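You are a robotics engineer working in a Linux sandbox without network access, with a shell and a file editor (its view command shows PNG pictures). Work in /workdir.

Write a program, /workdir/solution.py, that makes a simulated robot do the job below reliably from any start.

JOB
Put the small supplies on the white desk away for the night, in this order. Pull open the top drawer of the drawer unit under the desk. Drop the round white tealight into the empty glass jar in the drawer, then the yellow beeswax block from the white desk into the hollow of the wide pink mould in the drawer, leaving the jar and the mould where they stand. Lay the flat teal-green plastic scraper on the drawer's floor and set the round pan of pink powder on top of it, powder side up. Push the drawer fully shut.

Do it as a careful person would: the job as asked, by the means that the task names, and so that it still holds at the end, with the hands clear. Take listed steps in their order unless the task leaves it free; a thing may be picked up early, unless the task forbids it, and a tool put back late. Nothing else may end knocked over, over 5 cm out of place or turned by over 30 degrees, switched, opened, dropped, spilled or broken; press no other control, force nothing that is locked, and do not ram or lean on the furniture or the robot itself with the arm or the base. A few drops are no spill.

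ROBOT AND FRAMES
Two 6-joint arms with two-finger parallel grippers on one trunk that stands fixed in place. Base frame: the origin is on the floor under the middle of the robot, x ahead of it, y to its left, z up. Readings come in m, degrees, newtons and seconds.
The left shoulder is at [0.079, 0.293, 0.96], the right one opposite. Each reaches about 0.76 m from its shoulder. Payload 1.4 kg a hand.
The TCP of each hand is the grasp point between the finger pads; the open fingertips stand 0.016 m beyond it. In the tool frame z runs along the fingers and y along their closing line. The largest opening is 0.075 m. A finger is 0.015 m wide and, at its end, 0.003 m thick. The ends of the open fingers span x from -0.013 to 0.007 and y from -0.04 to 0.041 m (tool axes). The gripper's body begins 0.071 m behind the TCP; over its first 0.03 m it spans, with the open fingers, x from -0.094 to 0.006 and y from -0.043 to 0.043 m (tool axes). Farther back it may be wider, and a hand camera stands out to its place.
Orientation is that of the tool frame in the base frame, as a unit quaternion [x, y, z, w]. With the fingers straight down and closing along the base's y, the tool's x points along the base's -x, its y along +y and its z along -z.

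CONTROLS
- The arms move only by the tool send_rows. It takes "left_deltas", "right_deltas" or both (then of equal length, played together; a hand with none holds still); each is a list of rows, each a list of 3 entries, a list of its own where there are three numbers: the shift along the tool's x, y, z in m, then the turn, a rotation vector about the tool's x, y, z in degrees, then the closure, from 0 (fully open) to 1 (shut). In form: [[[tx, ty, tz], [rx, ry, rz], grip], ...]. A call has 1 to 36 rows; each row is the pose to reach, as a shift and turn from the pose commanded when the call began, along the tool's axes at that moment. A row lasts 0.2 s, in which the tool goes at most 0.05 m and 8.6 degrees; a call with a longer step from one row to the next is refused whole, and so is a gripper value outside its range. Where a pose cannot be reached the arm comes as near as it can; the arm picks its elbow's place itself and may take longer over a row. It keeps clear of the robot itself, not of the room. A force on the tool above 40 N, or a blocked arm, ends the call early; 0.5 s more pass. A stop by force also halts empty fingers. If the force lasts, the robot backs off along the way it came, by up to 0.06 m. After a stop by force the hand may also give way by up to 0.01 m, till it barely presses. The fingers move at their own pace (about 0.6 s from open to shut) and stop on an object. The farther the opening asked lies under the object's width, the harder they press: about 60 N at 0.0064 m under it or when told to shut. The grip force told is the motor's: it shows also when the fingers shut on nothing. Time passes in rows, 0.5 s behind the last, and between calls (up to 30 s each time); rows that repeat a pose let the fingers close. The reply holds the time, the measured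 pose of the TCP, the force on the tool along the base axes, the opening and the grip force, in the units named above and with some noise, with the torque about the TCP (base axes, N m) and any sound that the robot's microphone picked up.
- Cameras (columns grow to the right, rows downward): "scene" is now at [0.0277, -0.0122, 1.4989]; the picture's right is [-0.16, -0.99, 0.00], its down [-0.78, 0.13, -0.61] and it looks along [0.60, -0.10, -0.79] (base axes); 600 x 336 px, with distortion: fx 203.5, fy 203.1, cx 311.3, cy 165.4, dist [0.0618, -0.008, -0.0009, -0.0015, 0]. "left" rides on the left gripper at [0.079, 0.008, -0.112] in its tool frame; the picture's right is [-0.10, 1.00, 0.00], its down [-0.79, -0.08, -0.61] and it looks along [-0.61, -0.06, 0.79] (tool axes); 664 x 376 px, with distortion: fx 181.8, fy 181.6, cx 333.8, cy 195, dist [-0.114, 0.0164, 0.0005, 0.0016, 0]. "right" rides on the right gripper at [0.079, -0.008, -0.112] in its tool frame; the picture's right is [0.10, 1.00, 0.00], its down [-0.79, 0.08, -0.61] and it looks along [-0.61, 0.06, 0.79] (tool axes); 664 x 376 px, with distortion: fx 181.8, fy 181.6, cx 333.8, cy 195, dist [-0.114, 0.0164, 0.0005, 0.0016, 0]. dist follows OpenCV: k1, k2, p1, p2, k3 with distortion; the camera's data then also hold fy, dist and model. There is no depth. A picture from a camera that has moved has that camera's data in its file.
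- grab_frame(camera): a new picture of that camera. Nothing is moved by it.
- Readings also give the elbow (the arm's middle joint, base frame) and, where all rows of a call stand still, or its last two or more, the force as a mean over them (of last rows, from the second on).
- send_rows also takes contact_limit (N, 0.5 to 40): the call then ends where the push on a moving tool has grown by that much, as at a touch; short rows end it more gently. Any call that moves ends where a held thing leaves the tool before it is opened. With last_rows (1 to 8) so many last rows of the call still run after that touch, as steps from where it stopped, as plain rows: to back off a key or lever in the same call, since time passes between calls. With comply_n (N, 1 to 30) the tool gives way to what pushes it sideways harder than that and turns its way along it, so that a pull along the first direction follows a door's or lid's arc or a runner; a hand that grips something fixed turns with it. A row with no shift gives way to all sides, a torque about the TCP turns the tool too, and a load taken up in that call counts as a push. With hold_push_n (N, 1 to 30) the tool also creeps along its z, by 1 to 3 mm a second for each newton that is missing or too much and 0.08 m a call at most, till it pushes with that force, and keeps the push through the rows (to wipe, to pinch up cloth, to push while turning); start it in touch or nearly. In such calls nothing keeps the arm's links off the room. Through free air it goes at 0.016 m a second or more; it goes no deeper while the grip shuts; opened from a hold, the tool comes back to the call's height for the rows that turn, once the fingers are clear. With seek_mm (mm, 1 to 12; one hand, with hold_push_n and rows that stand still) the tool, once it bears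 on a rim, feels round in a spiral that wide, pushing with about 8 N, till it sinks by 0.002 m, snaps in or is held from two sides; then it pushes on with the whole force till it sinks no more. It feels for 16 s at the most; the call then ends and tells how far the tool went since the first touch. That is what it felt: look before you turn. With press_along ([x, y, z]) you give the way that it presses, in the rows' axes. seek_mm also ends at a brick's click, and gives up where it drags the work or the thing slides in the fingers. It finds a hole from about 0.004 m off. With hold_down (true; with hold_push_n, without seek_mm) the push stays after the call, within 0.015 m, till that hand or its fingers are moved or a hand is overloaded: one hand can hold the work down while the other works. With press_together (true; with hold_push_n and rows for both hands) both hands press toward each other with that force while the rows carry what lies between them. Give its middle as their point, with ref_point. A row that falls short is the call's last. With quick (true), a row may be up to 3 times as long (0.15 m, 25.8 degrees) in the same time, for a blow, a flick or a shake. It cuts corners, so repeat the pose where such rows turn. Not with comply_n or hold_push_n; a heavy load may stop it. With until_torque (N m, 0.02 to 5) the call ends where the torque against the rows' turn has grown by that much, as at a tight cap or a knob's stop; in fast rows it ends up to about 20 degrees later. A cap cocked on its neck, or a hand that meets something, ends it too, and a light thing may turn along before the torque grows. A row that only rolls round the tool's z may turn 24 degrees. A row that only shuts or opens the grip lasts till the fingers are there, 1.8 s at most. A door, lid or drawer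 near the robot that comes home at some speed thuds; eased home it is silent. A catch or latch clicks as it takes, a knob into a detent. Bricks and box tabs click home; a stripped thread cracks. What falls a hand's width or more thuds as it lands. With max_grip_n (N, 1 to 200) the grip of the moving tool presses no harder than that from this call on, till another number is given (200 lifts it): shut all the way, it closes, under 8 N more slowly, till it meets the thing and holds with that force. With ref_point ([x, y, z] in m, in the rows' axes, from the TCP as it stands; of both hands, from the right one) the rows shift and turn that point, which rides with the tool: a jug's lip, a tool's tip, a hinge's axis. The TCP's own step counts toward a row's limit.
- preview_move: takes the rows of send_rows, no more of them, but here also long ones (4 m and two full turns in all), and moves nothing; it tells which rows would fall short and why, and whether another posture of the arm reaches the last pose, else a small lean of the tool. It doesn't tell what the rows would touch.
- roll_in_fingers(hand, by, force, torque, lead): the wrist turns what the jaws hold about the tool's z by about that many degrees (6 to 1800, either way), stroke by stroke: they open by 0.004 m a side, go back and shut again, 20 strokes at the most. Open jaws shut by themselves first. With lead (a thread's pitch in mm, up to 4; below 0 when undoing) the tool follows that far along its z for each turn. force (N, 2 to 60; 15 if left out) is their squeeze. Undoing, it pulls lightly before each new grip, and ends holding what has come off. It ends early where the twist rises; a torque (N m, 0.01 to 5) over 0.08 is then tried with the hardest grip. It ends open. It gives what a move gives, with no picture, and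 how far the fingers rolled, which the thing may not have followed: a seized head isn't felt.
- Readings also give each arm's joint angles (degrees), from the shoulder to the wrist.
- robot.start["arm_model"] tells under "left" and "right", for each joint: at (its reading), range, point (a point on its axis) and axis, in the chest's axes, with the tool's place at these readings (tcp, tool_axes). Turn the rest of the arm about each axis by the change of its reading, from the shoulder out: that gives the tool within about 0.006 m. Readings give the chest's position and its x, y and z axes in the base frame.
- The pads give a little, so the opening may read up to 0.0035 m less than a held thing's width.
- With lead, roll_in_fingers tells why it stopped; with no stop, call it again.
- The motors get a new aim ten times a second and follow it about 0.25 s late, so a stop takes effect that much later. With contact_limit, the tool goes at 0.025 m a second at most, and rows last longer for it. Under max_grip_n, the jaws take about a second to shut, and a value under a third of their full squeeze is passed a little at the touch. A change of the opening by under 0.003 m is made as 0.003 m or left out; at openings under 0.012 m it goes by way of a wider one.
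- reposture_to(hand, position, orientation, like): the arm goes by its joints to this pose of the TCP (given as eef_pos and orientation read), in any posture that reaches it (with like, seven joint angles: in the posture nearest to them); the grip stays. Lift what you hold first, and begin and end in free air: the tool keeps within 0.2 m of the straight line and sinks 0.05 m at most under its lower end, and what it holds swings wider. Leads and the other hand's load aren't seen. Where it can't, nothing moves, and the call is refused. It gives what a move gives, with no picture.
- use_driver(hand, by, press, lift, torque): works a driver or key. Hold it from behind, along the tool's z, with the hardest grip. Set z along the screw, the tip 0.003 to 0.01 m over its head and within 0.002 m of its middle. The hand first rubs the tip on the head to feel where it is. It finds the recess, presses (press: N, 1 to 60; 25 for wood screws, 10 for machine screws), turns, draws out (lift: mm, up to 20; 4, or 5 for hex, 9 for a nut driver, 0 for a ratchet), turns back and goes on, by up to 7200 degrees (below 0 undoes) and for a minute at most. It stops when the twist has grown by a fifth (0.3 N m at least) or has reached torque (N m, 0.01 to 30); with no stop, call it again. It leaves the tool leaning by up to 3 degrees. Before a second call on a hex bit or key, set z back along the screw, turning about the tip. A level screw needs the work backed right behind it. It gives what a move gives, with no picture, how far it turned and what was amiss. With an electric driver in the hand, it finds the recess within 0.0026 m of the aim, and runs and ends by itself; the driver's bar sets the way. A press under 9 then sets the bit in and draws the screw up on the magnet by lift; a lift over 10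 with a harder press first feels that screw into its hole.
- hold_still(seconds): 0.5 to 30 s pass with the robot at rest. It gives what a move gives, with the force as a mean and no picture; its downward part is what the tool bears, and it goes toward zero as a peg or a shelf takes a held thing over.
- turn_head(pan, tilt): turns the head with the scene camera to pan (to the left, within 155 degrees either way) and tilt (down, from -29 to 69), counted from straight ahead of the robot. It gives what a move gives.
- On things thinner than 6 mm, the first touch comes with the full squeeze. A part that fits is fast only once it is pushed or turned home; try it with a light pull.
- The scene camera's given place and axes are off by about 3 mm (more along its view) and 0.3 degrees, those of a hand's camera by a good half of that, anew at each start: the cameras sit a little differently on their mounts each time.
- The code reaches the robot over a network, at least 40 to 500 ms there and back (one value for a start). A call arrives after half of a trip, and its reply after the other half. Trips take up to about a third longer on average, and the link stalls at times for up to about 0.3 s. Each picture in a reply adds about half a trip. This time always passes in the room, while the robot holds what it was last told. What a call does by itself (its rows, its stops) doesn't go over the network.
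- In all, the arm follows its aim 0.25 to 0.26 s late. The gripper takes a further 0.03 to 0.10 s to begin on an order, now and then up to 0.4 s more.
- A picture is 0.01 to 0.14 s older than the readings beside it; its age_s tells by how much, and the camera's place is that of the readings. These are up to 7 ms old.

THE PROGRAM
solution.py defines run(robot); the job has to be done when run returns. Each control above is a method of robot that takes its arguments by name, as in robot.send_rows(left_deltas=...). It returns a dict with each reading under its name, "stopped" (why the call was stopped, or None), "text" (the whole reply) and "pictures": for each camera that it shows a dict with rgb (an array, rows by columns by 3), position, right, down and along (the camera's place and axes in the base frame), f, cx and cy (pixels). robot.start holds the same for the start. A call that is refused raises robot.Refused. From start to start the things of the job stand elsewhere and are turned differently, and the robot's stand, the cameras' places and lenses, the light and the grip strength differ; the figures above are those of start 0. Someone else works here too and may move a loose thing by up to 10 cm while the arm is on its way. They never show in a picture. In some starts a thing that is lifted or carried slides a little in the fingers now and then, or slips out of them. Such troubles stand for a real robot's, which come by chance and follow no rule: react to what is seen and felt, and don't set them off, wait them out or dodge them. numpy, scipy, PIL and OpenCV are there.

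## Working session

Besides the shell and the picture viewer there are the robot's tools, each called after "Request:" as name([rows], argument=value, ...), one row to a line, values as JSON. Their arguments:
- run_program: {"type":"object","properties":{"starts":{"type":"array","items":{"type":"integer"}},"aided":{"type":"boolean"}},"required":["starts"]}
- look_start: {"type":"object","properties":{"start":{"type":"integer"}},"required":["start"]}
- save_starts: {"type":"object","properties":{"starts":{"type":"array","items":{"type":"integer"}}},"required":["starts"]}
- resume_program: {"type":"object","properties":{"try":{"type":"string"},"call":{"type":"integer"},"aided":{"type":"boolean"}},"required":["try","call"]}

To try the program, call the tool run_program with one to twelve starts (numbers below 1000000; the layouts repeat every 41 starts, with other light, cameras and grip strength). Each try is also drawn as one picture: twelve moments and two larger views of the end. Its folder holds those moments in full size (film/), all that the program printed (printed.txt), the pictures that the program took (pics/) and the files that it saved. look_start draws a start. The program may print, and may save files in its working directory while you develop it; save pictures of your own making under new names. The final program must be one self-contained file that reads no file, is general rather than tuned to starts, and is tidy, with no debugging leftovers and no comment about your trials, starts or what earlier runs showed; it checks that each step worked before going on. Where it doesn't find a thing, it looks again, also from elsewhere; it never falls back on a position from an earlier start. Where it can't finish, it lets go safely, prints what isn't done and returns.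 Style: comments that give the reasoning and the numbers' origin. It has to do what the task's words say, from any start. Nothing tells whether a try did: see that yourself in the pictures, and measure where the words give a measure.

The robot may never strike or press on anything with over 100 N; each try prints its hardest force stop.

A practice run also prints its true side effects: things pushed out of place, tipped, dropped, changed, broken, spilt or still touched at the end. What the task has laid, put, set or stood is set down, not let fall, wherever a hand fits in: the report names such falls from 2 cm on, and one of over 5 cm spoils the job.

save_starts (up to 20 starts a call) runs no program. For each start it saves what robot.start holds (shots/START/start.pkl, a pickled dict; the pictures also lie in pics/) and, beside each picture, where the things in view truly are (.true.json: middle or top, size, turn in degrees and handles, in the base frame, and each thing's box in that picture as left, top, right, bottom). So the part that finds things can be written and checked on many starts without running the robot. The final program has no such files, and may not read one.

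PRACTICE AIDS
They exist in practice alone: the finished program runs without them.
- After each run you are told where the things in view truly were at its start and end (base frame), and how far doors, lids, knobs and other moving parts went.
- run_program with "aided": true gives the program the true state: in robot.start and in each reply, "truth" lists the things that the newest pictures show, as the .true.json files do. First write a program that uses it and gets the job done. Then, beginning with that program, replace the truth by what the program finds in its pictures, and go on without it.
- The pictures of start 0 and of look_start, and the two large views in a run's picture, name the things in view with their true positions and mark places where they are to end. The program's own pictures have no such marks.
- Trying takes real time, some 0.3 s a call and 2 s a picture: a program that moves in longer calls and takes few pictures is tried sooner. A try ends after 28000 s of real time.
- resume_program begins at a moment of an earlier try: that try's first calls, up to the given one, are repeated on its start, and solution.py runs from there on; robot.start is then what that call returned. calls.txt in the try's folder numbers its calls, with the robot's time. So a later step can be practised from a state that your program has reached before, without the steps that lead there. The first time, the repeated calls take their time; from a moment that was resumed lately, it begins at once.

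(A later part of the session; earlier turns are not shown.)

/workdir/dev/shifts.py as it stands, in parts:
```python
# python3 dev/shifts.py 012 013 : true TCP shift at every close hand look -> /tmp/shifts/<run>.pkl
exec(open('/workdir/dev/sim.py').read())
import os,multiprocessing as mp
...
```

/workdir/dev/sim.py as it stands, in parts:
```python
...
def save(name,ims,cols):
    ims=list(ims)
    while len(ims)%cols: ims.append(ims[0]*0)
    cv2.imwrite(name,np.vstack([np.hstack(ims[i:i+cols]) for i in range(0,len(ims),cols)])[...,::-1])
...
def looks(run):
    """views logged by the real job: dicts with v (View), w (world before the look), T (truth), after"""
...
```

Request:
run_program(starts=[21,0,13,15,3,22,18,19], aided=true)

```text
start 21: the program ran to its end; ended at 1154 s after 663 calls; force stops 0; side effects: none; picture: runs/024_start21/film.png
truly, at the start (base frame, m): top drawer unit drawer middle [0.84, 0.232, 0.554], slid to 0.0 (shut 0.0, open 0.535); tealight middle [0.665, 0.037, 0.758], turned 52.0 degrees; yellow beeswax block middle [0.74, -0.007, 0.758], turned 137.0 degrees; green plastic wax scraper middle [0.766, 0.254, 0.753], turned -63.0 degrees; pan of pink mica middle [0.652, 0.247, 0.756], turned -41.0 degrees
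truly, at the end (base frame, m): top drawer unit drawer middle [0.84, 0.232, 0.554], slid to 0.0 (shut 0.0, open 0.535); small weighing cup middle [-0.148, 0.735, 0.773], turned -45.0 degrees; tub of wax pellets middle [-0.269, 0.693, 0.785], turned 15.0 degrees
truly, parts that move: top drawer unit drawer slides from 0 (shut) to 535 (open) mm: 0 at the start, 0 to 535 on the way, 0 at the end; middle drawer unit drawer slides from 0 (shut) to 535 (open) mm: 0 at the start, 0 to 0 on the way, 0 at the end; back wick peg jaw turns from 0 (shut) to 14 (open) degrees: -0 at the start, -0 to -0 on the way, -0 at the end; middle wick peg jaw turns from 0 (shut) to 14 (open) degrees: -0 at the start, -0 to -0 on the way, -0 at the end; front wick peg jaw turns from 0 (shut) to 14 (open) degrees: -0 at the start, -0 to -0 on the way, -0 at the end; dial turns from 0 (shut) to 355 (open) degrees: 0 at the start, 0 to 0 on the way, 0 at the end; wick case lid turns from 0 (shut) to 125 (open) degrees: -0 at the start, -0 to -0 on the way, -0 at the end; fan rotor turns from 0 (shut) to 360 (open) degrees: 0 at the start, 0 to 0 on the way, 0 at the end

start 0: the program ran to its end; ended at 523 s after 287 calls; force stops 0; side effects: none; picture: runs/024_start0/film.png
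truly, at the start (base frame, m): top drawer unit drawer middle [0.84, 0.162, 0.554], slid to 0.0 (shut 0.0, open 0.535); tealight middle [0.496, 0.151, 0.758], turned -144.0 degrees; yellow beeswax block middle [0.725, 0.203, 0.758], turned 144.0 degrees; green plastic wax scraper middle [0.712, 0.298, 0.753], turned 61.0 degrees; pan of pink mica middle [0.56, 0.299, 0.756], turned 38.0 degrees
truly, at the end (base frame, m): top drawer unit drawer middle [0.84, 0.162, 0.554], slid to 0.0 (shut 0.0, open 0.535); small weighing cup middle [-0.149, 0.665, 0.773], turned -45.0 degrees; tub of wax pellets middle [-0.269, 0.622, 0.785], turned 15.0 degrees
truly, parts that move: top drawer unit drawer slides from 0 (shut) to 535 (open) mm: 0 at the start, 0 to 535 on the way, 0 at the end; middle drawer unit drawer slides from 0 (shut) to 535 (open) mm: 0 at the start, 0 to 0 on the way, 0 at the end; back wick peg jaw turns from 0 (shut) to 14 (open) degrees: -0 at the start, -0 to -0 on the way, -0 at the end; middle wick peg jaw turns from 0 (shut) to 14 (open) degrees: -0 at the start, -0 to -0 on the way, -0 at the end; front wick peg jaw turns from 0 (shut) to 14 (open) degrees: -0 at the start, -0 to -0 on the way, -0 at the end; dial turns from 0 (shut) to 355 (open) degrees: 0 at the start, 0 to 0 on the way, 0 at the end; fan button slides from 0 (shut) to 2 (open) mm: -0 at the start, -0 to -0 on the way, -0 at the end; wick case lid turns from 0 (shut) to 125 (open) degrees: -0 at the start, -0 to -0 on the way, -0 at the end

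start 13: the program ran to its end; ended at 389 s after 221 calls; force stops 0; side effects: none; picture: runs/024_start13/film.png
truly, at the start (base frame, m): top drawer unit drawer middle [0.42, -0.608, 0.554], slid to 0.0 (shut 0.0, open 0.535); tealight middle [0.393, -0.385, 0.758], turned 86.0 degrees; yellow beeswax block middle [0.365, -0.467, 0.758], turned 3.0 degrees; green plastic wax scraper middle [0.495, -0.502, 0.753], turned 2.0 degrees; pan of pink mica middle [0.521, -0.354, 0.756], turned 64.0 degrees; red glue tape roller middle [0.305, -0.52, 0.758], turned 180.0 degrees; warming plate plug middle [0.242, -0.774, 0.807], turned -180.0 degrees; dial middle [0.41, -0.8, 0.798], turned to 0.0 degrees (shut 0.0, open 355.0); warming plate cord middle [0.56, -0.699, 0.757]; kitchen timer middle [0.41, -0.8, 0.767], turned -180.0 degrees
truly, at the end (base frame, m): top drawer unit drawer middle [0.42, -0.607, 0.554], slid to 0.0006 (shut 0.0, open 0.535); red glue tape roller middle [0.305, -0.52, 0.758], turned 180.0 degrees; warming plate plug middle [0.242, -0.774, 0.807], turned -180.0 degrees
truly, parts that move: top drawer unit drawer slides from 0 (shut) to 535 (open) mm: 0 at the start, 0 to 535 on the way, 0.6 at the end; dial turns from 0 (shut) to 355 (open) degrees: 0 at the start, 0 to 0 on the way, 0 at the end; middle drawer unit drawer slides from 0 (shut) to 535 (open) mm: 0 at the start, 0 to 0 on the way, 0 at the end; front wick peg jaw turns from 0 (shut) to 14 (open) degrees: -0 at the start, -0 to -0 on the way, -0 at the end; back wick peg jaw turns from 0 (shut) to 14 (open) degrees: -0 at the start, -0 to -0 on the way, -0 at the end; middle wick peg jaw turns from 0 (shut) to 14 (open) degrees: -0 at the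 start, -0 to -0 on the way, -0 at the end

start 15: the program ran to its end; ended at 424 s after 193 calls; force stops 0; side effects: none; picture: runs/024_start15/film.png
truly, at the start (base frame, m): top drawer unit drawer middle [0.43, 0.458, 0.554], slid to 0.0 (shut 0.0, open 0.535); tealight middle [0.337, 0.229, 0.758], turned 64.0 degrees; yellow beeswax block middle [0.643, 0.239, 0.758], turned -13.0 degrees; green plastic wax scraper middle [0.522, 0.414, 0.753], turned 107.0 degrees; pan of pink mica middle [0.314, 0.406, 0.756], turned -40.0 degrees; warming plate cord middle [0.29, 0.549, 0.757]; red glue tape roller middle [0.612, 0.41, 0.758], turned 0.0 degrees; dial middle [0.44, 0.65, 0.798], turned to 0.0 degrees (shut 0.0, open 355.0); kitchen timer middle [0.44, 0.65, 0.767], turned 0.0 degrees; warming plate plug middle [0.608, 0.624, 0.807], turned 0.0 degrees
truly, at the end (base frame, m): top drawer unit drawer middle [0.43, 0.458, 0.554], slid to 0.0005 (shut 0.0, open 0.535); tealight middle [0.529, 0.456, 0.553], turned -29.0 degrees; spare candle jar middle [0.528, 0.457, 0.571], turned 168.0 degrees; yellow beeswax block middle [0.408, 0.637, 0.56], turned 30.0 degrees; flat pink lotus mould middle [0.408, 0.639, 0.555], turned -177.0 degrees; green plastic wax scraper middle [0.333, 0.516, 0.541], turned 45.0 degrees; pan of pink mica middle [0.333, 0.517, 0.55], turned -55.0 degrees; fan button middle [0.009, 0.654, 0.779], slid to -0.0 (shut 0.0, open 0.002); blue hand fan middle [0.003, 0.675, 0.768], turned 16.0 degrees; fan rotor middle [-0.011, 0.723, 0.768], turned to 0.0 degrees (shut 0.0, open 360.0); warming plate cord middle [0.29, 0.549, 0.757]; warming plate middle [-0.213, 0.638, 0.804], turned 2.0 degrees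; wick case lid middle [0.255, 0.818, 0.785], turned to -0.0 degrees (shut 0.0, open 125.0)
truly, parts that move: top drawer unit drawer slides from 0 (shut) to 535 (open) mm: 0 at the start, 0 to 535 on the way, 0.5 at the end; dial turns from 0 (shut) to 355 (open) degrees: 0 at the start, 0 to 0 on the way, 0 at the end; wick case lid turns from 0 (shut) to 125 (open) degrees: -0 at the start, -0 to -0 on the way, -0 at the end; fan rotor turns from 0 (shut) to 360 (open) degrees: 0 at the start, 0 to 0 on the way, 0 at the end; middle drawer unit drawer slides from 0 (shut) to 535 (open) mm: 0 at the start, 0 to 0 on the way, 0 at the end; fan button slides from 0 (shut) to 2 (open) mm: -0 at the start, -0 to -0 on the way, -0 at the end; back wick peg jaw turns from 0 (shut) to 14 (open) degrees: -0 at the start, -0 to -0 on the way, -0 at the end; middle wick peg jaw turns from 0 (shut) to 14 (open) degrees: -0 at the start, -0 to -0 on the way, -0 at the end

start 3: the program ran to its end; ended at 423 s after 237 calls; force stops 0; side effects: none; picture: runs/024_start3/film.png
truly, at the start (base frame, m): top drawer unit drawer middle [0.84, 0.161, 0.554], slid to 0.0 (shut 0.0, open 0.535); tealight middle [0.54, 0.112, 0.758], turned 133.0 degrees; yellow beeswax block middle [0.607, 0.051, 0.758], turned 131.0 degrees; green plastic wax scraper middle [0.72, 0.048, 0.753], turned -96.0 degrees; pan of pink mica middle [0.717, 0.256, 0.756], turned 129.0 degrees
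truly, at the end (base frame, m): top drawer unit drawer middle [0.84, 0.161, 0.554], slid to 0.0004 (shut 0.0, open 0.535); tealight middle [0.854, 0.152, 0.553], turned 90.0 degrees; spare candle jar middle [0.854, 0.154, 0.571], turned 59.0 degrees; yellow beeswax block middle [0.943, 0.339, 0.56], turned 135.0 degrees; flat pink lotus mould middle [0.94, 0.341, 0.555], turned 124.0 degrees; green plastic wax scraper middle [0.812, 0.257, 0.541], turned -45.0 degrees; pan of pink mica middle [0.811, 0.26, 0.55], turned 85.0 degrees
truly, parts that move: top drawer unit drawer slides from 0 (shut) to 535 (open) mm: 0 at the start, 0 to 535 on the way, 0.4 at the end; middle drawer unit drawer slides from 0 (shut) to 535 (open) mm: 0 at the start, 0 to 0 on the way, 0 at the end; back wick peg jaw turns from 0 (shut) to 14 (open) degrees: -0 at the start, -0 to -0 on the way, -0 at the end; middle wick peg jaw turns from 0 (shut) to 14 (open) degrees: -0 at the start, -0 to -0 on the way, -0 at the end; front wick peg jaw turns from 0 (shut) to 14 (open) degrees: -0 at the start, -0 to -0 on the way, -0 at the end; dial turns from 0 (shut) to 355 (open) degrees: 0 at the start, 0 to 0 on the way, 0 at the end; wick case lid turns from 0 (shut) to 125 (open) degrees: -0 at the start, -0 to -0 on the way, -0 at the end

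start 22: the program ran to its end; ended at 1473 s after 893 calls; force stops 0; side effects: none; picture: runs/024_start22/film.png
truly, at the start (base frame, m): top drawer unit drawer middle [0.798, -0.204, 0.554], slid to 0.0 (shut 0.0, open 0.535); tealight middle [0.733, 0.04, 0.758], turned 121.0 degrees; yellow beeswax block middle [0.572, -0.238, 0.758], turned 162.0 degrees; green plastic wax scraper middle [0.732, -0.114, 0.753], turned 177.0 degrees; pan of pink mica middle [0.651, -0.041, 0.756], turned 54.0 degrees
truly, at the end (base frame, m): top drawer unit drawer middle [0.797, -0.203, 0.554], slid to 0.0013 (shut 0.0, open 0.535)
truly, parts that move: top drawer unit drawer slides from 0 (shut) to 535 (open) mm: 0 at the start, 0 to 535 on the way, 1.3 at the end; middle drawer unit drawer slides from 0 (shut) to 535 (open) mm: 0 at the start, 0 to 0 on the way, 0 at the end; middle wick peg jaw turns from 0 (shut) to 14 (open) degrees: -0 at the start, -0 to -0 on the way, -0 at the end; front wick peg jaw turns from 0 (shut) to 14 (open) degrees: -0 at the start, -0 to -0 on the way, -0 at the end; back wick peg jaw turns from 0 (shut) to 14 (open) degrees: -0 at the start, -0 to -0 on the way, -0 at the end; dial turns from 0 (shut) to 355 (open) degrees: 0 at the start, 0 to 0 on the way, 0 at the end

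start 18: the program ran to its end; ended at 392 s after 215 calls; force stops 0; side effects: none; picture: runs/024_start18/film.png
truly, at the start (base frame, m): top drawer unit drawer middle [0.53, 0.658, 0.554], slid to 0.0 (shut 0.0, open 0.535); tealight middle [0.619, 0.513, 0.758], turned 97.0 degrees; yellow beeswax block middle [0.621, 0.396, 0.758], turned -21.0 degrees; green plastic wax scraper middle [0.484, 0.598, 0.753], turned -32.0 degrees; pan of pink mica middle [0.421, 0.404, 0.756], turned -164.0 degrees; fan button middle [0.109, 0.854, 0.779], slid to -0.0 (shut 0.0, open 0.002); warming plate cord middle [0.39, 0.749, 0.757]; blue hand fan middle [0.103, 0.875, 0.768], turned 16.0 degrees; fan rotor middle [0.089, 0.923, 0.768], turned to 0.0 degrees (shut 0.0, open 360.0); warming plate middle [-0.113, 0.838, 0.804], turned 2.0 degrees; dial middle [0.54, 0.85, 0.798], turned to 0.0 degrees (shut 0.0, open 355.0)
truly, at the end (base frame, m): top drawer unit drawer middle [0.53, 0.658, 0.554], slid to -0.0 (shut 0.0, open 0.535); warming plate middle [-0.113, 0.838, 0.804], turned 2.0 degrees
truly, parts that move: top drawer unit drawer slides from 0 (shut) to 535 (open) mm: 0 at the start, 0 to 535 on the way, -0 at the end; fan button slides from 0 (shut) to 2 (open) mm: -0 at the start, -0 to -0 on the way, -0 at the end; fan rotor turns from 0 (shut) to 360 (open) degrees: 0 at the start, 0 to 0 on the way, 0 at the end; dial turns from 0 (shut) to 355 (open) degrees: 0 at the start, 0 to 0 on the way, 0 at the end; middle drawer unit drawer slides from 0 (shut) to 535 (open) mm: 0 at the start, 0 to 0 on the way, 0 at the end; back wick peg jaw turns from 0 (shut) to 14 (open) degrees: -0 at the start, -0 to -0 on the way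, -0 at the end; middle wick peg jaw turns from 0 (shut) to 14 (open) degrees: -0 at the start, -0 to -0 on the way, -0 at the end; front wick peg jaw turns from 0 (shut) to 14 (open) degrees: -0 at the start, -0 to -0 on the way, -0 at the end

start 19: the program ran to its end; ended at 443 s after 231 calls; force stops 0; side effects: none; picture: runs/024_start19/film.png
truly, at the start (base frame, m): top drawer unit drawer middle [0.84, 0.232, 0.554], slid to 0.0 (shut 0.0, open 0.535); tealight middle [0.561, 0.157, 0.758], turned -31.0 degrees; yellow beeswax block middle [0.543, 0.28, 0.758], turned -125.0 degrees; green plastic wax scraper middle [0.684, 0.182, 0.753], turned 143.0 degrees; pan of pink mica middle [0.636, 0.409, 0.756], turned -52.0 degrees
truly, at the end (base frame, m): top drawer unit drawer middle [0.84, 0.232, 0.554], slid to 0.0 (shut 0.0, open 0.535)
truly, parts that move: top drawer unit drawer slides from 0 (shut) to 535 (open) mm: 0 at the start, 0 to 535 on the way, 0 at the end; middle drawer unit drawer slides from 0 (shut) to 535 (open) mm: 0 at the start, 0 to 0 on the way, 0 at the end; back wick peg jaw turns from 0 (shut) to 14 (open) degrees: -0 at the start, -0 to -0 on the way, -0 at the end; middle wick peg jaw turns from 0 (shut) to 14 (open) degrees: -0 at the start, -0 to -0 on the way, -0 at the end; front wick peg jaw turns from 0 (shut) to 14 (open) degrees: -0 at the start, -0 to -0 on the way, -0 at the end; dial turns from 0 (shut) to 355 (open) degrees: 0 at the start, 0 to 0 on the way, 0 at the end; fan rotor turns from 0 (shut) to 360 (open) degrees: 0 at the start, 0 to 0 on the way, 0 at the end; wick case lid turns from 0 (shut) to 125 (open) degrees: -0 at the start, -0 to -0 on the way, -0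 at the end
```

```bash
cd /workdir; python3 dev/judge.py 024; python3 /tmp/w9.py 024; grep -h '^!!' runs/024*/trace.txt | grep -v click | cut -c1-170
```

```text
024_start0 hd-135 t520 tea 7 z0.544 t0|blk 4 z0.552 t0|scr z0.537|pan 2 z0.544 t0 |mv j1 m0 r0 |dr 0.0000 F21 moves 4 drags 2 slips 0 J [-0.36  0.09] M [-0.49 -0.04] 
024_start3 hd-135 t0 tea 2 z0.544 t0|blk 4 z0.552 t0|scr z0.537|pan 3 z0.544 t0 |mv j0 m0 r0 |dr 0.0004 F25 moves 4 drags 1 slips 0 J [-0.28  0.01] M [-0.47 -0.06] 
024_start13 hd90 t388 tea 3 z0.544 t0|blk 2 z0.552 t0|scr z0.537|pan 3 z0.544 t0 |mv j1 m0 r0 |dr 0.0006 F19 moves 4 drags 0 slips 0 J [-0.34  0.13] M [-0.48 -0.06] 
024_start15 hd-90 t422 tea 1 z0.544 t0|blk 2 z0.552 t0|scr z0.537|pan 1 z0.544 t0 |mv j0 m0 r0 |dr 0.0005 F35 moves 5 drags 0 slips 0 J [-0.27  0.1 ] M [-0.46 -0.02] 
024_start18 hd-90 t389 tea 3 z0.544 t0|blk 1 z0.552 t0|scr z0.537|pan 2 z0.544 t0 |mv j0 m0 r0 |dr -0.0000 F20 moves 4 drags 0 slips 0 J [-0.35  0.  ] M [-0.48 -0.08] 
024_start19 hd-135 t439 tea 5 z0.544 t0|blk 3 z0.552 t0|scr z0.537|pan 5 z0.544 t0 |mv j1 m1 r0 |dr 0.0000 F25 moves 4 drags 0 slips 0 J [-0.44  0.02] M [-0.29 -0.1 ] 
024_start21 hd-135 t1152 tea 7 z0.544 t0|blk 5 z0.552 t0|scr z0.537|pan 4 z0.544 t0 |mv j1 m0 r0 |dr 0.0000 F23 moves 11 drags 4 slips 0 J [-0.43  0.06] M [-0.46 -0.07] 
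024_start22 hd135 t0 tea 1 z0.544 t180|blk 1 z0.552 t0|scr z0.537|pan 4 z0.544 t0 |mv j1 m1 r1 |dr 0.0013 F21 moves 20 drags 1 slips 0 J [-0.46  0.13] M [-0.47 -0.06] 
024_start0 113 block l plan 250 got 243 turn 0 down in tool [ 0.17 -0.64  0.75] elb 52 dz -2 pull in tool [-0.2 -0.8 -0.6]
024_start0 172 scraper l plan 250 got 184 turn -1 down in tool [0.47 0.48 0.74] elb 55 dz -9 pull in tool [-0.3  0.9 -0.4]
024_start21 116 block r plan 170 got 153 turn 0 down in tool [0.68 0.61 0.4 ] elb 46 dz -2 pull in tool [-0.7  0.7  0.1]
024_start21 185 scraper l plan 250 got 210 turn -6 down in tool [0.44 0.72 0.53] elb 49 dz 1 pull in tool [-0.3  0.7 -0.7]
024_start21 208 scraper l plan 210 got 80 turn -2 down in tool [ 0.46 -0.01  0.89] elb 71 dz -7 pull in tool [ 0.9  0.1 -0.5]
024_start22 788 scraper r plan 210 got 85 turn 0 down in tool [0.45 0.74 0.5 ] elb 61 dz -9 pull in tool [ 0.3  0.4 -0.9]
024_start3 125 scraper l plan 250 got 219 turn -1 down in tool [ 0.41 -0.78  0.47] elb 61 dz -5 pull in tool [ 0.3 -0.4 -0.9]
```

```bash
cd /workdir && grep -v '^  #' runs/024_start21/trace.txt | grep -v '^!!' | sed 's/ rol//; s/ peg//; s/ [0-9.]*s$//' | awk '/^drag scraper/{f=1} f' | cut -c1-130 | head -75
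```

```text
drag scraper left [0.7513 0.2556 0.7701] [ 0.8642 -0.0555 -0.5   ] [-0.1915  0.1607  0.    ]
L162 l scr[-2,0] pan[-1,1] sh[-9 -1 -1]
L166 l scr[-1,0] pan[0,0] sh[-21   1   1]
drag scraper left [0.7428 0.2553 0.7691] [ 0.9044 -0.0592 -0.4226] [-0.1915  0.1607  0.    ]
L172 l scr[-3,0] sh[-10  -2  -1]
L175 l scr[-2,0] pan[-1,1] sh[-6 -2  0]
borne [-0.0025  0.0027 -0.0019]
L190 head jar[4,-3] mou[3,-4] scr[0,-1] pan[0,0] 
drag scraper left [0.602  0.3819 0.7738] [ 0.5669  0.0873 -0.8192] [-0.21  0.    0.  ]
L195 l scr[-1,-1] pan[0,0] sh[ 1 -1  0]
L198 l scr[-1,-1] pan[1,1] sh[ 2 -4 -1]
borne [-0.0034 -0.0012 -0.0011]
L213 head jar[5,-3] mou[3,-4] scr[1,0] pan[1,0] 
move scraper left [ 25.      25.     288.0322 315.    ] [ 0.4143 -0.0735  0.537 ] True
L217 l scr[0,0] sh[ 2 -4 -4]
L220 l scr[0,1] sh[ 3 -6 -3]
borne [-0.0036  0.0002 -0.0026]
grip 0.049 0.05 [-0.0024  0.0007 -0.0029]
L233 l mou[3,-7] sh[ 2  2 -2]
borne [-0.0031  0.0046 -0.0003]
release 0.049 [-0.0031  0.0046 -0.0003]
L247 l mou[2,-7] scr[6,-6] sh[ 4  2 -4]
move pan left [ 35.  35.   0. 315.] [ 0.4131 -0.0712  0.544 ] True
L252 l pan[9,3] sh[4 2 0]
move pan left [ 40.  40. 345. 315.] [ 0.4131 -0.0712  0.544 ] True
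L256 l jar[5,-3] pan[8,2] sh[ 4  3 -1]
L259 l jar[5,-3] pan[7,1] sh[ 4  2 -1]
borne [-0.0036  0.0013 -0.0003]
grip 0.0483 0.05 [-0.0031  0.0011  0.0002]
L276 l mou[6,2] scr[5,-13] sh[ 1 12  1]
L279 l sh[ 1 12  1]
L282 l sh[ 1 12  1]
L285 l sh[ 1 12  1]
L288 l mou[4,-8] scr[5,-6] sh[ 2  1 -3]
L291 l jar[5,-3] sh[ 1 -2  0]
borne [-0.0018  0.0006  0.0011]
release 0.0483 [-0.0018  0.0006  0.0011]
L309 l jar[5,-3] pan[5,-2] sh[ 0 -4 -1]
L314 r jar[5,-3] mou[4,-8] scr[4,-5] sh[ 7 -7  0]
move pan left [ 40.  40. 345. 315.] [ 0.4107 -0.0702  0.544 ] True
L319 l jar[5,-3] pan[4,-2] sh[ 0 -2 -1]
L323 l jar[5,-3] pan[4,-3] sh[ 0 -2 -2]
borne [-0.0039  0.0018  0.0001]
grip 0.0483 0.05 [-0.0038  0.0014 -0.0002]
L339 l mou[1,-7] scr[5,-6] sh[ 2  2 -3]
L342 l sh[ 2  2 -3]
L345 l sh[ 2  2 -3]
L348 l sh[ 2  2 -3]
L351 l mou[-3,-6] scr[11,-6] sh[-8  1  0]
L354 l jar[5,-3] sh[-5 -2  0]
borne [-0.0031  0.0006  0.0011]
release 0.0483 [-0.0031  0.0006  0.0011]
L366 l jar[5,-3] pan[2,-1] sh[-4 -4 -1]
L371 r jar[5,-3] mou[-3,-6] scr[2,-5] sh[ 4 -7 -1]
move pan left [ 40.  40. 345. 315.] [ 0.4087 -0.0699  0.544 ] True
L376 l jar[5,-3] pan[2,-1] sh[-3 -2 -2]
L379 l jar[5,-3] pan[2,-2] sh[-2 -5 -2]
borne [-0.0036  0.0007  0.0003]
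grip 0.0483 0.05 [-0.0027  0.0012  0.0003]
L394 l mou[-1,-9] scr[-2,-23] sh[-6  1  0]
L397 l sh[-6  1  0]
L400 l sh[-6  1  0]
L403 l sh[-6  1  0]
L406 l mou[-4,-17] scr[-1,-16] sh[ -7 -10  -4]
L409 l jar[5,-3] sh[-4 -9  1]
borne [-0.0028  0.0009  0.0017]
release 0.0483 [-0.0028  0.0009  0.0017]
L423 l jar[5,-3] pan[2,-6] sh[-3 -8 -1]
L428 r jar[5,-3] mou[-4,-17] scr[0,-9] sh[  3 -11   0]
move pan left [ 40.  40. 345. 315.] [ 0.4074 -0.074   0.544 ] True
L433 l jar[5,-3] pan[2,-6] sh[-3 -7 -1]
L436 l jar[5,-3] pan[2,-5] sh[-3 -9 -2]
borne [-0.0037  0.0016 -0.0001]
grip 0.0483 0.05 [-0.0029  0.0018  0.0001]
L448 l mou[-1,-17] scr[2,-34] sh[-11  -9   1]
```

```bash
cd /workdir && grep -v '^  #' runs/024_start22/trace.txt | grep -v '^!!' | sed 's/ rol//; s/ peg//; s/ [0-9.]*s$//' | cut -c1-130 | sed -n 6,60p;  grep '^move\|^drag\|AFR' runs/024_start22/trace.txt | cut -c1-110
```

```text
drift -0.0014722890652772188
L38 head jar[-2,7] mou[-3,7] tea[-4,4] blo[-2,3] scr[-2,5] pan[-3,5] 
L42 l mou[-3,7] sh[-2  7 -2]
L46 l jar[-2,7] mou[-3,7] sh[-2  7 -3]
move tealight left [ 65.  65. 345. 270.] [ 0.4619 -0.0403  0.603 ] True
L50 l tea[0,3] pan[-6,6] sh[-6  6 -2]
L53 l sh[-6  6 -2]
L56 l sh[-6  6 -2]
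L59 l tea[2,0] pan[-7,9] sh[-7  2 -2]
grip 0.0369 0.038 [-0.002  -0.0001 -0.0053]
L67 l jar[-3,5] sh[-4  7  3]
L70 l jar[-3,6] sh[-5  1  0]
L73 l jar[-2,7] sh[-6 -1  0]
release 0.0369 [ 0.0006  0.     -0.0002]
L84 l jar[-2,6] sh[-6  2  2]
in jar 0.77336
move block right [ 25.      25.     342.6065 315.    ] [ 0.5393 -0.1609  0.75  ] False
L89 r blo[-3,4] scr[-2,5] pan[-7,9] sh[-5  4  0]
L92 r blo[-3,5] pan[-5,4] sh[-5  7 -1]
grip 0.0293 0.03 [-0.0006  0.0008 -0.0032]
L99 r scr[-2,5] pan[-5,5] sh[-3  3 -2]
borne [-0.0041 -0.0003 -0.0028]
release 0.0293 [-0.0041 -0.0003 -0.0028]
L112 r blo[-3,5] scr[-2,5] pan[-4,4] sh[-2  3 -4]
move block left [ 50.      50.     315.2045 345.    ] [0.5982 0.0901 0.569 ] True
L117 l blo[-3,4] sh[-3  6 -4]
L120 l blo[-3,4] sh[-3  7 -4]
grip 0.0293 0.03 [ 0.0017 -0.0013  0.0018]
L136 l sh[-3  7 -4]
L139 l sh[-3  7 -4]
L143 l sh[-3  7 -4]
borne [0.0002 0.0013 0.0031]
release 0.0289 [0.0002 0.0013 0.0031]
L156 l blo[-5,5] sh[-3  7 -6]
L160 l jar[-2,6] mou[-5,7] sh[-2  8 -2]
move block left [ 50.      50.     314.6911 345.    ] [0.5959 0.0896 0.569 ] True
L164 l blo[-4,5] sh[-6  7 -5]
L167 l blo[-4,5] sh[-8  5 -4]
grip 0.0293 0.03 [ 0.0013 -0.0016  0.0021]
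L179 l sh[-8  5 -4]
L182 l sh[-8  5 -4]
L186 l sh[-8  5 -4]
borne [-0.0021 -0.0004  0.003 ]
release 0.0289 [-0.0021 -0.0004  0.003 ]
L202 l blo[-7,6] sh[-8  5 -6]
L206 l jar[-2,6] mou[-7,7] sh[-5  5 -2]
move block left [ 50.      50.     314.3694 345.    ] [0.5945 0.0896 0.569 ] True
L210 l blo[-6,6] sh[-9  7 -5]
L213 l blo[-6,6] sh[-11   5  -5]
grip 0.0293 0.03 [-0.0009 -0.     -0.001 ]
L221 l sh[-11   5  -5]
L224 l sh[-11   5  -5]
L227 l sh[-11   5  -5]
borne [-0.001   0.0028 -0.0001]
release 0.0293 [-0.001   0.0028 -0.0001]
move tealight left [ 65.  65. 345. 270.] [ 0.4619 -0.0403  0.603 ] True
move block right [ 25.      25.     342.6065 315.    ] [ 0.5393 -0.1609  0.75  ] False
move block left [ 50.      50.     315.2045 345.    ] [0.5982 0.0901 0.569 ] True
move block left [ 50.      50.     314.6911 345.    ] [0.5959 0.0896 0.569 ] True
move block left [ 50.      50.     314.3694 345.    ] [0.5945 0.0896 0.569 ] True
move block left [ 50.      50.     314.7044 345.    ] [0.5933 0.0891 0.569 ] True
move block left [ 50.      50.     313.8098 345.    ] [0.5934 0.0887 0.569 ] True
move block left [ 50.      50.     314.2238 345.    ] [0.5913 0.0889 0.569 ] True
move block left [ 50.      50.     314.1138 345.    ] [0.5912 0.0898 0.569 ] True
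move block left [ 50.     50.    313.369 345.   ] [0.5906 0.088  0.569 ] True
move block left [ 50.      50.     313.5627 345.    ] [0.5899 0.0874 0.569 ] True
move block left [ 50.      50.     314.2476 345.    ] [0.5908 0.0875 0.569 ] True
move block left [ 50.      50.     314.0197 345.    ] [0.5905 0.0875 0.569 ] True
move block left [ 50.      50.     313.3897 345.    ] [0.5901 0.0886 0.569 ] True
move block left [ 50.      50.     313.6705 345.    ] [0.5908 0.0882 0.569 ] True
move block left [ 50.      50.     313.7897 345.    ] [0.591  0.0882 0.569 ] True
move block left [ 50.      50.     313.4848 345.    ] [0.5909 0.0897 0.569 ] True
move block left [ 50.      50.     313.3975 345.    ] [0.5904 0.0885 0.569 ] True
drag scraper right [ 0.7258 -0.1098  0.7701] [ 0.833  0.237 -0.5  ] [-0.1973 -0.0718  0.    ]
move scraper right [ 40.      40.     356.5034 120.    ] [0.3401 0.1637 0.537 ] True
move pan right [ 45.  45.  15. 120.] [0.341  0.1597 0.544 ] True
```

```bash
cd /workdir && cat > /tmp/w11.py <<'E'
exec(open('/workdir/dev/sim.py').read())
ims=[]
for arg in sys.argv[1:]:
    run,ids=arg.split(':');ids=[int(x) for x in ids.split(',')]
    for d in looks(run):
        if d['i'] in ids:
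            v=d['v'];im=v.rgb.astype(np.uint8).copy()
            cs,_=cv2.findContours(v.hidden,cv2.RETR_LIST,cv2.CHAIN_APPROX_NONE);cv2.drawContours(im,cs,-1,(0,255,255),1)
            im=cv2.resize(im[40:340,130:530],None,fx=1,fy=1);cv2.putText(im,'%s %d %s'%(run[9:],d['i'],','.join(n[:3] for n in d['seen'])),(5,16),0,.55,(255,255,0),2);ims.append(im)
save('/tmp/a.png',ims,3)
E
python3 /tmp/w11.py 024_start22:136,139,143 024_start21:276,279,282,285,288,394; cat src/p5*.py
```

```text
# -------------------------------------------------------------- finding things
# The coloured part of each thing, from the middle of its foot, as measured in close pictures. Of the
# pan it is the powder. The scraper is ground to an edge at one end, and the mould tapers to its foot.
SHAPE = {"pan": circle(0.0217, 0.012),
         "block": np.vstack([rounded(0.0435, 0.0285, 0.001, 0), rounded(0.0435, 0.0285, 0.001, 0.0155)]),
         "scraper": np.vstack([rounded(0.0735, 0.0485, 0.004, 0), rounded(0.049, 0.0485, 0.003, 0.0065, -0.012)]),
         "mould": np.vstack([rounded(0.1, 0.1, 0.012, 0), rounded(0.11, 0.11, 0.012, 0.033)])}
# Colours in the plane of log(R/G) and log(B/G): the hue's range in degrees and the least saturation.
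COLOUR = {"block": (-95, -52, 0.25), "scraper": (155, 215, 0.17), "pan": (11, 50, 0.22),
          "mould": (9, 45, 0.4), "roller": (-15, 10, 0.4), "pegs": (-80, -40, 0.17)}
# The colourless things are drawn, as upright cones (radius and height of both ends, in mm) painted one
# over the other, with the log of their brightness against the surroundings as fitted to close
# pictures. The tealight: its shadow, the cup's wall, the cup's inside, the wax and the wick. The jar:
# its thick foot, its wall, the hollow, the bright rim and the mouth.
DRAWING = {name: [(np.vstack([circle(r0, z0), circle(r1, z1)]) / 1000, shade) for r0, z0, r1, z1, shade in cones]
           for name, cones in {
    "tealight": [(22.5, 0, 19, 17, -0.07), (19, 0, 19, 17, -0.12), (19, 17, 19, 17, -0.19),
                 (18, 15.5, 18, 15.5, 0.04), (0.6, 15.5, 0.6, 19.5, -0.22)],
    "jar": [(25.5, 0, 31.5, 68, -0.03), (25, 15, 33, 68, 0.13), (20, 12, 31, 68, 0.03),
            (31.5, 68, 31.5, 68, 0.2), (27.6, 68, 27.6, 68, 0.04)]}.items()}
# The least match for a thing that is expected at a place, and for one that might be anywhere. In plain
# view the tealight scores 0.6 to 0.9 and the jar 0.3 to 0.75; other things up to 0.55 and 0.4.
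KNOWN_MATCH, NEW_MATCH = {"tealight": 0.45, "jar": 0.28}, {"tealight": 0.6, "jar": 0.45}
GRAIN = 0.007               # detail fainter than this (in log brightness) is the camera's own


def regions(world):
    """Where loose things can lie: the level of the desk and of the drawer's floor, each with its
    bounds (a from, a to, u from, u to)."""
    found = {DESK_TOP: (-CLEAR_DEPTH, DESK_EDGE, -0.62, DESK_END)}
    if world.opening > 0.3:
        found[FLOOR_Z] = (PANEL_FACE, world.opening + INNER_FRONT, -INNER_HALF, INNER_HALF)
    return found


def within(world, points, bounds, margin=0.0):
    a, u, _ = np.moveaxis(world.local(points), -1, 0)
    return (a > bounds[0] + margin) & (a < bounds[1] - margin) & (u > bounds[2] + margin) & (u < bounds[3] - margin)


def cuts(eye, points, solid):
    """Whether the straight line from `eye` to each point passes through a box."""
    x, y, yaw, half_l, half_w, _, low, high = solid
    middle, half = np.array([x, y, (low + high) / 2]), np.array([half_l, half_w, (high - low) / 2])
    begin, run = (eye - middle) @ turn(2, yaw), (points - eye) @ turn(2, yaw) + 1e-9
    one, two = (-half - begin) / run, (half - begin) / run
    return np.maximum(np.minimum(one, two).max(-1), 0) < np.minimum(np.maximum(one, two).min(-1), 1)


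def detail(image):
    """Fine detail alone, without the grain and without soft shadows and gleams."""
    return cv2.GaussianBlur(image, (0, 0), 0.7) - cv2.GaussianBlur(image, (0, 0), 2.5)


class Sight:
    """What one view shows of the loose things."""

    def __init__(self, view, world):
        self.view, self.world = view, world
        # The desk and the drawer are white, so their middle colour is the camera's cast.
        white = np.vstack([world.point(*combos(np.linspace(a0, a1, 24)[1:-1], np.linspace(u0, u1, 30)[1:-1]), level + 0.001)
                           for level, (a0, a1, u0, u1) in regions(world).items()])
        white = white[self.in_sight(white)]
        tint = np.stack([view.sample(white, view.rgb[..., k]) for k in range(3)], 1)
        tint = np.median((tint + 1) / (tint + 1).mean(1, keepdims=True), axis=0) if len(white) > 10 else np.ones(3)
        self.rgb = view.rgb / np.float32(tint)
        light = np.log(self.rgb + 10)
        self.chroma = light[..., [0, 2]] - light[..., 1:2]
        smooth = cv2.GaussianBlur(self.chroma, (0, 0), 0.7)
        self.hue = np.degrees(np.arctan2(smooth[..., 1], smooth[..., 0]))
        self.saturation = np.hypot(smooth[..., 0], smooth[..., 1])
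        # Hard edges and glints are held down, or they would drown the faint ones that are sought.
        # From straight above, the jar's rim is less bright than speckled, so speckle counts as brightness.
        grey = light.mean(2)
        speckle = np.minimum(np.abs(grey - cv2.GaussianBlur(grey, (0, 0), 0.7)), 0.03)
        self.fine = {name: 0.07 * np.tanh(detail(image) / 0.07)
                     for name, image in (("tealight", grey), ("jar", grey + 8 * speckle))}

    def in_sight(self, points):
        """Which points are in the picture, with neither the robot nor the furniture before them."""
        seen = np.isfinite(self.view.sample(points, self.view.grey))
        solids = self.world.solids()
        for name in ("desk", "unit", "panel", "near_wall", "far_wall", "front_wall"):
            if name in solids:
                seen &= ~cuts(self.view.pos, points, solids[name])
        return seen

    # ---- coloured things
    def coloured(self, name):
        low, high, least = COLOUR[name]
        return ((self.hue - low) % 360 < high - low) & (self.saturation > least) & (self.view.hidden == 0)

    def cover(self, points):
        """The pixels in sight within the outline of some points."""
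        mask, uv = np.zeros_like(self.view.hidden), self.view.project(points)
        uv = uv[uv[:, 0] > -999]
        if len(uv) > 2:
            cv2.fillConvexPoly(mask, cv2.convexHull(np.int32(np.round(8 * uv))), 1, shift=3)
        return (mask > 0) & (self.view.hidden == 0)

    def fit(self, name, start, spread, reaches=(10, 7, 4, 3, 2, 2)):
        """Fit a thing's outline to the edges of its colour. `start` is x, y, z and heading, and
        `spread` how well each is known. Gives the fit and the shares of the outline that are in
        sight and that match."""
        view, hue = self.view, rad(np.mean(COLOUR[name][:2]))
        start, info = np.array(start, float), np.diag(1 / np.square(spread))
        fit, axis = start.copy(), np.float32([np.cos(hue), np.sin(hue)])
        # Ratios of colours take no notice of shading, but only differences put a blurred edge where it is.
        coarse, exact = self.chroma @ axis, (self.rgb[..., [0, 2]] - self.rgb[..., 1:2]) @ axis / 60

        def body(x):
            return SHAPE[name] @ turn(2, x[3]).T + x[:3]

        for reach in reaches:
            local = (body(fit) - view.pos) @ view.rot
            if local[:, 2].min() < 0.02:
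                return fit, 0.0, 0.0
            flat = local[:, :2] / local[:, 2:]
            first = cv2.convexHull(np.float32(flat), returnPoints=False)[:, 0]
            second = np.roll(first, -1)
            along = np.r_[0, np.cumsum(np.linalg.norm(flat[second] - flat[first], axis=1) + 1e-9)]
            marks = np.interp((np.arange(64) + 0.5) / 64 * along[-1], along, np.arange(len(along)))
            first, second, share = first[marks.astype(int)], second[marks.astype(int)], marks[:, None] % 1

            def outline(x, on=0.0):
                return body(x)[first] * (1 - share - on) + body(x)[second] * (share + on)

            uv = view.project(outline(fit))
            run = unit(view.project(outline(fit, 0.01)) - uv)
            normals = np.stack([run[:, 1], -run[:, 0]], 1)
            offset, strength = edge_offsets(view, uv, normals, coarse if reach > 3 else exact, reach)
            seen = np.isfinite(strength) & self.in_sight(outline(fit) + 0.012 * UP)
            good = seen & (strength > 0.03)
            jacobian = np.stack([((view.project(outline(fit + 1e-5 * e)) - uv) * normals).sum(1) / 1e-5
                                 for e in np.eye(4)], 1)[good]
            step = np.zeros(4)
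            for scale in (2 * reach, reach, reach / 2):
                step += robust_step(jacobian @ step - offset[good], jacobian, 0.8, info, fit + step - start, scale)[0]
            fit += step
        close = np.abs(jacobian @ step - offset[good]) < 0.9
        return fit, seen.mean(), close.sum() / max(seen.sum(), 1)

    def search_coloured(self, name, level, known):
        """Of the patches of a thing's colour, the one that its shape fits best: foot and heading, or None."""
        view, mask, middle = self.view, self.coloured(name), SHAPE[name].mean(0) * UP
        bounds = regions(self.world).get(DESK_TOP if level > PANEL_TOP else FLOOR_Z)
        count, labels, stats, centres = cv2.connectedComponentsWithStats(np.uint8(mask))
        best = (0.55, None)

        def overlap(x, patch):
            shown = self.cover(SHAPE[name] @ turn(2, x[3]).T + x[:3])
            return (shown & mask).sum() / max((shown | patch).sum(), 1)

        for k in np.argsort(-stats[1:, 4])[:12] + 1:
            patch, pos = labels == k, view.meet(centres[k], level + middle[2]) - middle
            if not (bounds and within(self.world, pos, bounds, -0.01) and self.in_sight(pos[None] + middle + 0.01 * UP)[0]):
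                continue
            if not 0.25 < stats[k, 4] / max(self.cover(SHAPE[name] + pos).sum(), 1) < 2.5 or stats[k, 4] < 8:
                continue
            if name == "block" and level < PANEL_TOP and np.median(self.saturation[patch]) < 0.37:
                continue                # the wooden pegs in the drawer have nearly its hue, but are paler
            starts = [np.r_[pos, yaw] for yaw in rad(np.arange(0, 1 if name == "pan" else 180, 15))]
            starts += [np.r_[known.pos, known.yaw]] if known else []
            start = max(starts, key=lambda x: overlap(x, patch))
            for half_turn in (0, np.pi) if name == "scraper" else (0,):
                fit, seen, match = self.fit(name, start + [0, 0, 0, half_turn], [0.03, 0.03, 0.012, 0.3])
                fit, seen, match = self.fit(name, fit, [0.05, 0.05, 0.03, 0.3], (4, 3, 2))
                quality = 0.5 * (overlap(fit, patch) + match)
                if seen > 0.55 and match > 0.4 and abs(fit[2] - level) < 0.05 and quality > best[0]:
                    best = (quality, fit)
        return best[1]

    # ---- colourless things
    def match(self, name, pos, reach):
        """Slide the drawing of a thing at `pos` over the picture, by up to `reach` px. Gives how well
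        it matches at best and the place there, at the same distance. The measure is the mean of the
        correlations of its six sectors, so that no single strong edge passes for the thing."""
        view, top = self.view, pos + SIZE[name][2] * UP
        patches, middle = [view.project(pos + points) for points, _ in DRAWING[name]], view.project(top)
        corner = np.floor(np.vstack(patches).min(0)).astype(int) - 4
        size = np.ceil(np.vstack(patches).max(0)).astype(int) + 5 - corner
        if corner.min() < -900 or size.max() > 200:
            return 0.0, pos
        canvas = np.zeros(4 * size[::-1], np.float32)
        for uv, (_, shade) in zip(patches, DRAWING[name]):
            cv2.fillConvexPoly(canvas, cv2.convexHull(np.int32(np.round(32 * (uv - corner) + 12))), shade, shift=3)
        drawing = detail(cv2.resize(canvas, tuple(size), interpolation=cv2.INTER_AREA))
        shift = np.float32([[1, 0, reach - corner[0]], [0, 1, reach - corner[1]]])
        window, hidden = (cv2.warpAffine(image, shift, tuple(size + 2 * reach)) for image in (self.fine[name], view.hidden))
        window[hidden > 0] = 0
        inked = cv2.dilate(np.abs(drawing), np.ones((3, 3))) > 0.004
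        x, y = np.meshgrid(*[np.arange(n) - at for n, at in zip(size, middle - corner)])
        sector, score = np.int32(np.arctan2(y, x) % (2 * np.pi) // (np.pi / 3)), 0.0
        for k in range(6):
            weight = np.float32(inked & (sector == k))
            power = np.maximum(cv2.matchTemplate(window ** 2, weight, cv2.TM_CCORR), 0) + GRAIN ** 2 * weight.sum()
            score = score + (cv2.matchTemplate(window, drawing * weight, cv2.TM_CCORR)
                             / np.sqrt(power * (drawing ** 2 * weight).sum() + 1e-12) / 6)
        row, col = np.add(np.unravel_index(score[1:-1, 1:-1].argmax(), (2 * reach - 1,) * 2), 1)
        across, down = score[row, col - 1:col + 2], score[row - 1:row + 2, col]
        part = np.array([summit(*across), summit(*down)])
        best = score[row, col] + 0.25 * part @ [across[2] - across[0], down[2] - down[0]]
        ray = view.ray(middle + [col, row] + part - reach)
        return best, pos + view.pos + ray * np.linalg.norm(top - view.pos) - top

    def match_freely(self, name, pos, reach=3):
        """The same, with the distance found from the thing's size."""
        def tries(scales, reach):
            sight = pos + SIZE[name][2] * UP - self.view.pos
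            return [self.match(name, pos + scale * sight, reach) for scale in scales], sight

        pos = max(tries([-0.06, 0, 0.06], reach)[0], key=lambda one: one[0])[1]
        fine, sight = tries(np.arange(-0.08, 0.081, 0.02), 3)
        scores = np.array([score for score, _ in fine])
        k = scores[1:-1].argmax() + 1
        return scores[k], fine[k][1] + 0.02 * summit(*gaussian_filter1d(scores, 0.7)[k - 1:k + 2]) * sight

    def scale(self, points):
        """Pixels to a metre at some points, the way in which the lens stretches them most."""
        return np.max([np.linalg.norm(self.view.project(points + 0.01 * axis) - self.view.project(points), axis=-1)
                       for axis in np.eye(3)], axis=0) / 0.01

    def follow_drawn(self, name, pos, reach):
        """How well a colourless thing matches within `reach` (m) of where it should be, and its foot."""
        top = pos + SIZE[name][2] * UP
        if not self.in_sight(top + circle(0.015, 0)).any() or not 170 < self.scale(top) < 3000:
            return 0.0, pos
        return self.match_freely(name, pos, int(reach * self.scale(top)) + 3)

    def search_drawn(self, name, level):
        """The same anywhere on a level. At a flat angle any straight edge looks like a rim, so such
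        places are left to other views."""
        view, rise, bounds = self.view, SIZE[name][2] * UP, regions(self.world)[level]
        seeds = self.world.point(*combos(np.arange(*bounds[:2], 0.035) + 0.02, np.arange(*bounds[2:], 0.035) + 0.02), level)
        scales = self.scale(seeds + rise)
        usable = self.in_sight(seeds + rise) & (unit(view.pos - seeds - rise)[:, 2] > 0.4) & (scales > 170) & (scales < 3000)
        tries = [self.match(name, seed, int(0.022 * scale) + 2) for seed, scale in zip(seeds[usable], scales[usable])]
        found = []
        for _, pos in sorted(tries, key=lambda one: -one[0])[:6]:
            pos = view.meet(view.project(pos + rise), level + rise[2]) - rise
            tint = self.saturation[self.cover(pos + rise + circle(0.022, 0))]
            if within(self.world, pos, bounds, 0.005) and len(tint) and np.median(tint) < 0.13:
                found.append(self.match_freely(name, pos))
        return max(found, key=lambda one: one[0], default=(0.0, None))

    def wax_in(self, jar):
        """How much it looks as if the tealight stood in the jar, whose floor is 7.5 mm high: up to 0.34
        for an empty jar. Through the glass the drawing matches poorly, but the wax is brighter than the
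        ring round it, and an empty jar's middle is darker."""
        foot, light = jar.pos + 0.0075 * UP, np.log(self.view.grey + 10)
        x, y = combos(*[[0, -0.003, 0.003]] * 2)
        places = foot + np.stack([x, y, 0 * x], 1)[:, None]
        disc, ring = (self.view.sample(places + np.vstack([circle(r / 1000, 0.0165) for r in radii]), light)
                      for radii in ((6, 10, 13, 15.5), (20.5, 22, 23.5)))
        if np.isnan(disc).mean() > 0.3 or not self.in_sight(foot[None] + 0.017 * UP)[0]:
            return 0.0
        contrast = np.nanpercentile(disc, 30, axis=1) - np.nanmedian(ring, axis=1)
        return self.follow_drawn("tealight", foot, 0.01)[0] + contrast[0] + contrast.max()

    # ---- any thing
    def find(self, name, level):
        """Foot and heading of the thing that rests on `level`, or None. How far off it is comes from its size."""
        known = self.world.things.get(name)
        known = known if known and abs(known.pos[2] - level) < 0.05 else None
        if name not in DRAWING:
            return self.search_coloured(name, level, known)
        score, pos = self.follow_drawn(name, known.pos, 0.025) if known else (0.0, None)
        if score < NEW_MATCH[name]:
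            new_score, new_pos = self.search_drawn(name, level)
            score, pos = (new_score, new_pos) if new_score > NEW_MATCH[name] else (score, pos)
        return np.r_[pos, 0] if score > KNOWN_MATCH[name] else None

    def survey(self, levels, unsure):
        """Those things that are in sight, each on one of the `levels` given by its name, and how much
        higher the camera truly is than was thought, where its height is `unsure` (m)."""
        found = {}
        for name in levels:
            for level in levels[name]:
                fit = self.find(name, level) if name not in found and level in regions(self.world) else None
                if fit is None:
                    continue
                top = fit[:3] + SIZE[name][2] * UP
                sight = top - self.view.pos
                # From afar and at a flat angle, the place is too uncertain; and a vessel's own parts can pass for a supply.
                if np.linalg.norm(sight) > 0.2 and unit(sight)[2] > -0.35 or name in SUPPLIES and self.in_vessel(top, level):
                    continue
                # Its size tells the thing's height to 1.5 % and 0.3 px, the camera's aim to 0.3 degrees and 1 mm.
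                by_size = (0.015 ** 2 + (0.3 / (SIZE[name][1] * self.scale(top))) ** 2) * sight[2] ** 2
                found[name] = (fit, level, sight, by_size, 0.005 ** 2 * sight @ sight + 0.001 ** 2)
        gaps = np.array([level - fit[2] for fit, level, *_ in found.values()])
        sigma, rise = np.sqrt([by_size + by_aim for *_, by_size, by_aim in found.values()]), 0.0
        for scale in (1.0, 6 * sigma, 3 * sigma):
            rise += robust_step(rise - gaps, np.ones((len(gaps), 1)), sigma, np.eye(1) / unsure ** 2, [rise], scale)[0][0]
        things = {}
        for name, (fit, level, sight, by_size, by_aim) in found.items():
            pos = fit[:3] + sight / sight[2] * (level - fit[2] - rise) * by_size / (by_size + by_aim)
            things[name] = Thing(name, [*pos[:2], level], fit[3])
        return things, rise

    def in_vessel(self, point, level):
        """Whether the line of sight through a point leads into the jar or the mould."""
        uv = self.view.project(point)
        return level == FLOOR_Z and any(
            distance(self.view.meet(uv, level + 0.02), self.world.things[name].solid()) < 0
            for name in VESSELS if name in self.world.things)

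    def bystander(self, name, level):
        """The rectangle round a coloured thing that is only to be kept clear of. If it is partly
        hidden, what was known of it before is kept."""
        mask = self.coloured(name)
        for thing in self.world.things.values():
            if thing.name not in BYSTANDERS:
                mask &= ~self.cover(thing.outline(0.008))
        rows, cols = np.nonzero(mask)
        points = self.view.meet(np.stack([cols, rows], 1).astype(float), level + 0.008)
        steep = unit(self.view.pos - points)[:, 2] > 0.35
        points = points[steep & within(self.world, points, regions(self.world)[level], 0.004) & self.in_sight(points)]
        if len(points) >= 12:
            points = points[np.linalg.norm(points - np.median(points, axis=0), axis=1) < 0.075]
        if len(points) < 12:
            return None
        middle, sides, angle = cv2.minAreaRect(np.float32(points[:, :2]))
        thing = Thing(name, [*middle, level], rad(angle), (*sides, 0.016, 0.002))
        whole = name not in self.world.things or self.in_sight(thing.outline(0.01) + 0.001 * UP).all()
        return thing if whole and 0.05 < max(sides) < 0.15 and min(sides) > 0.015 else None
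```

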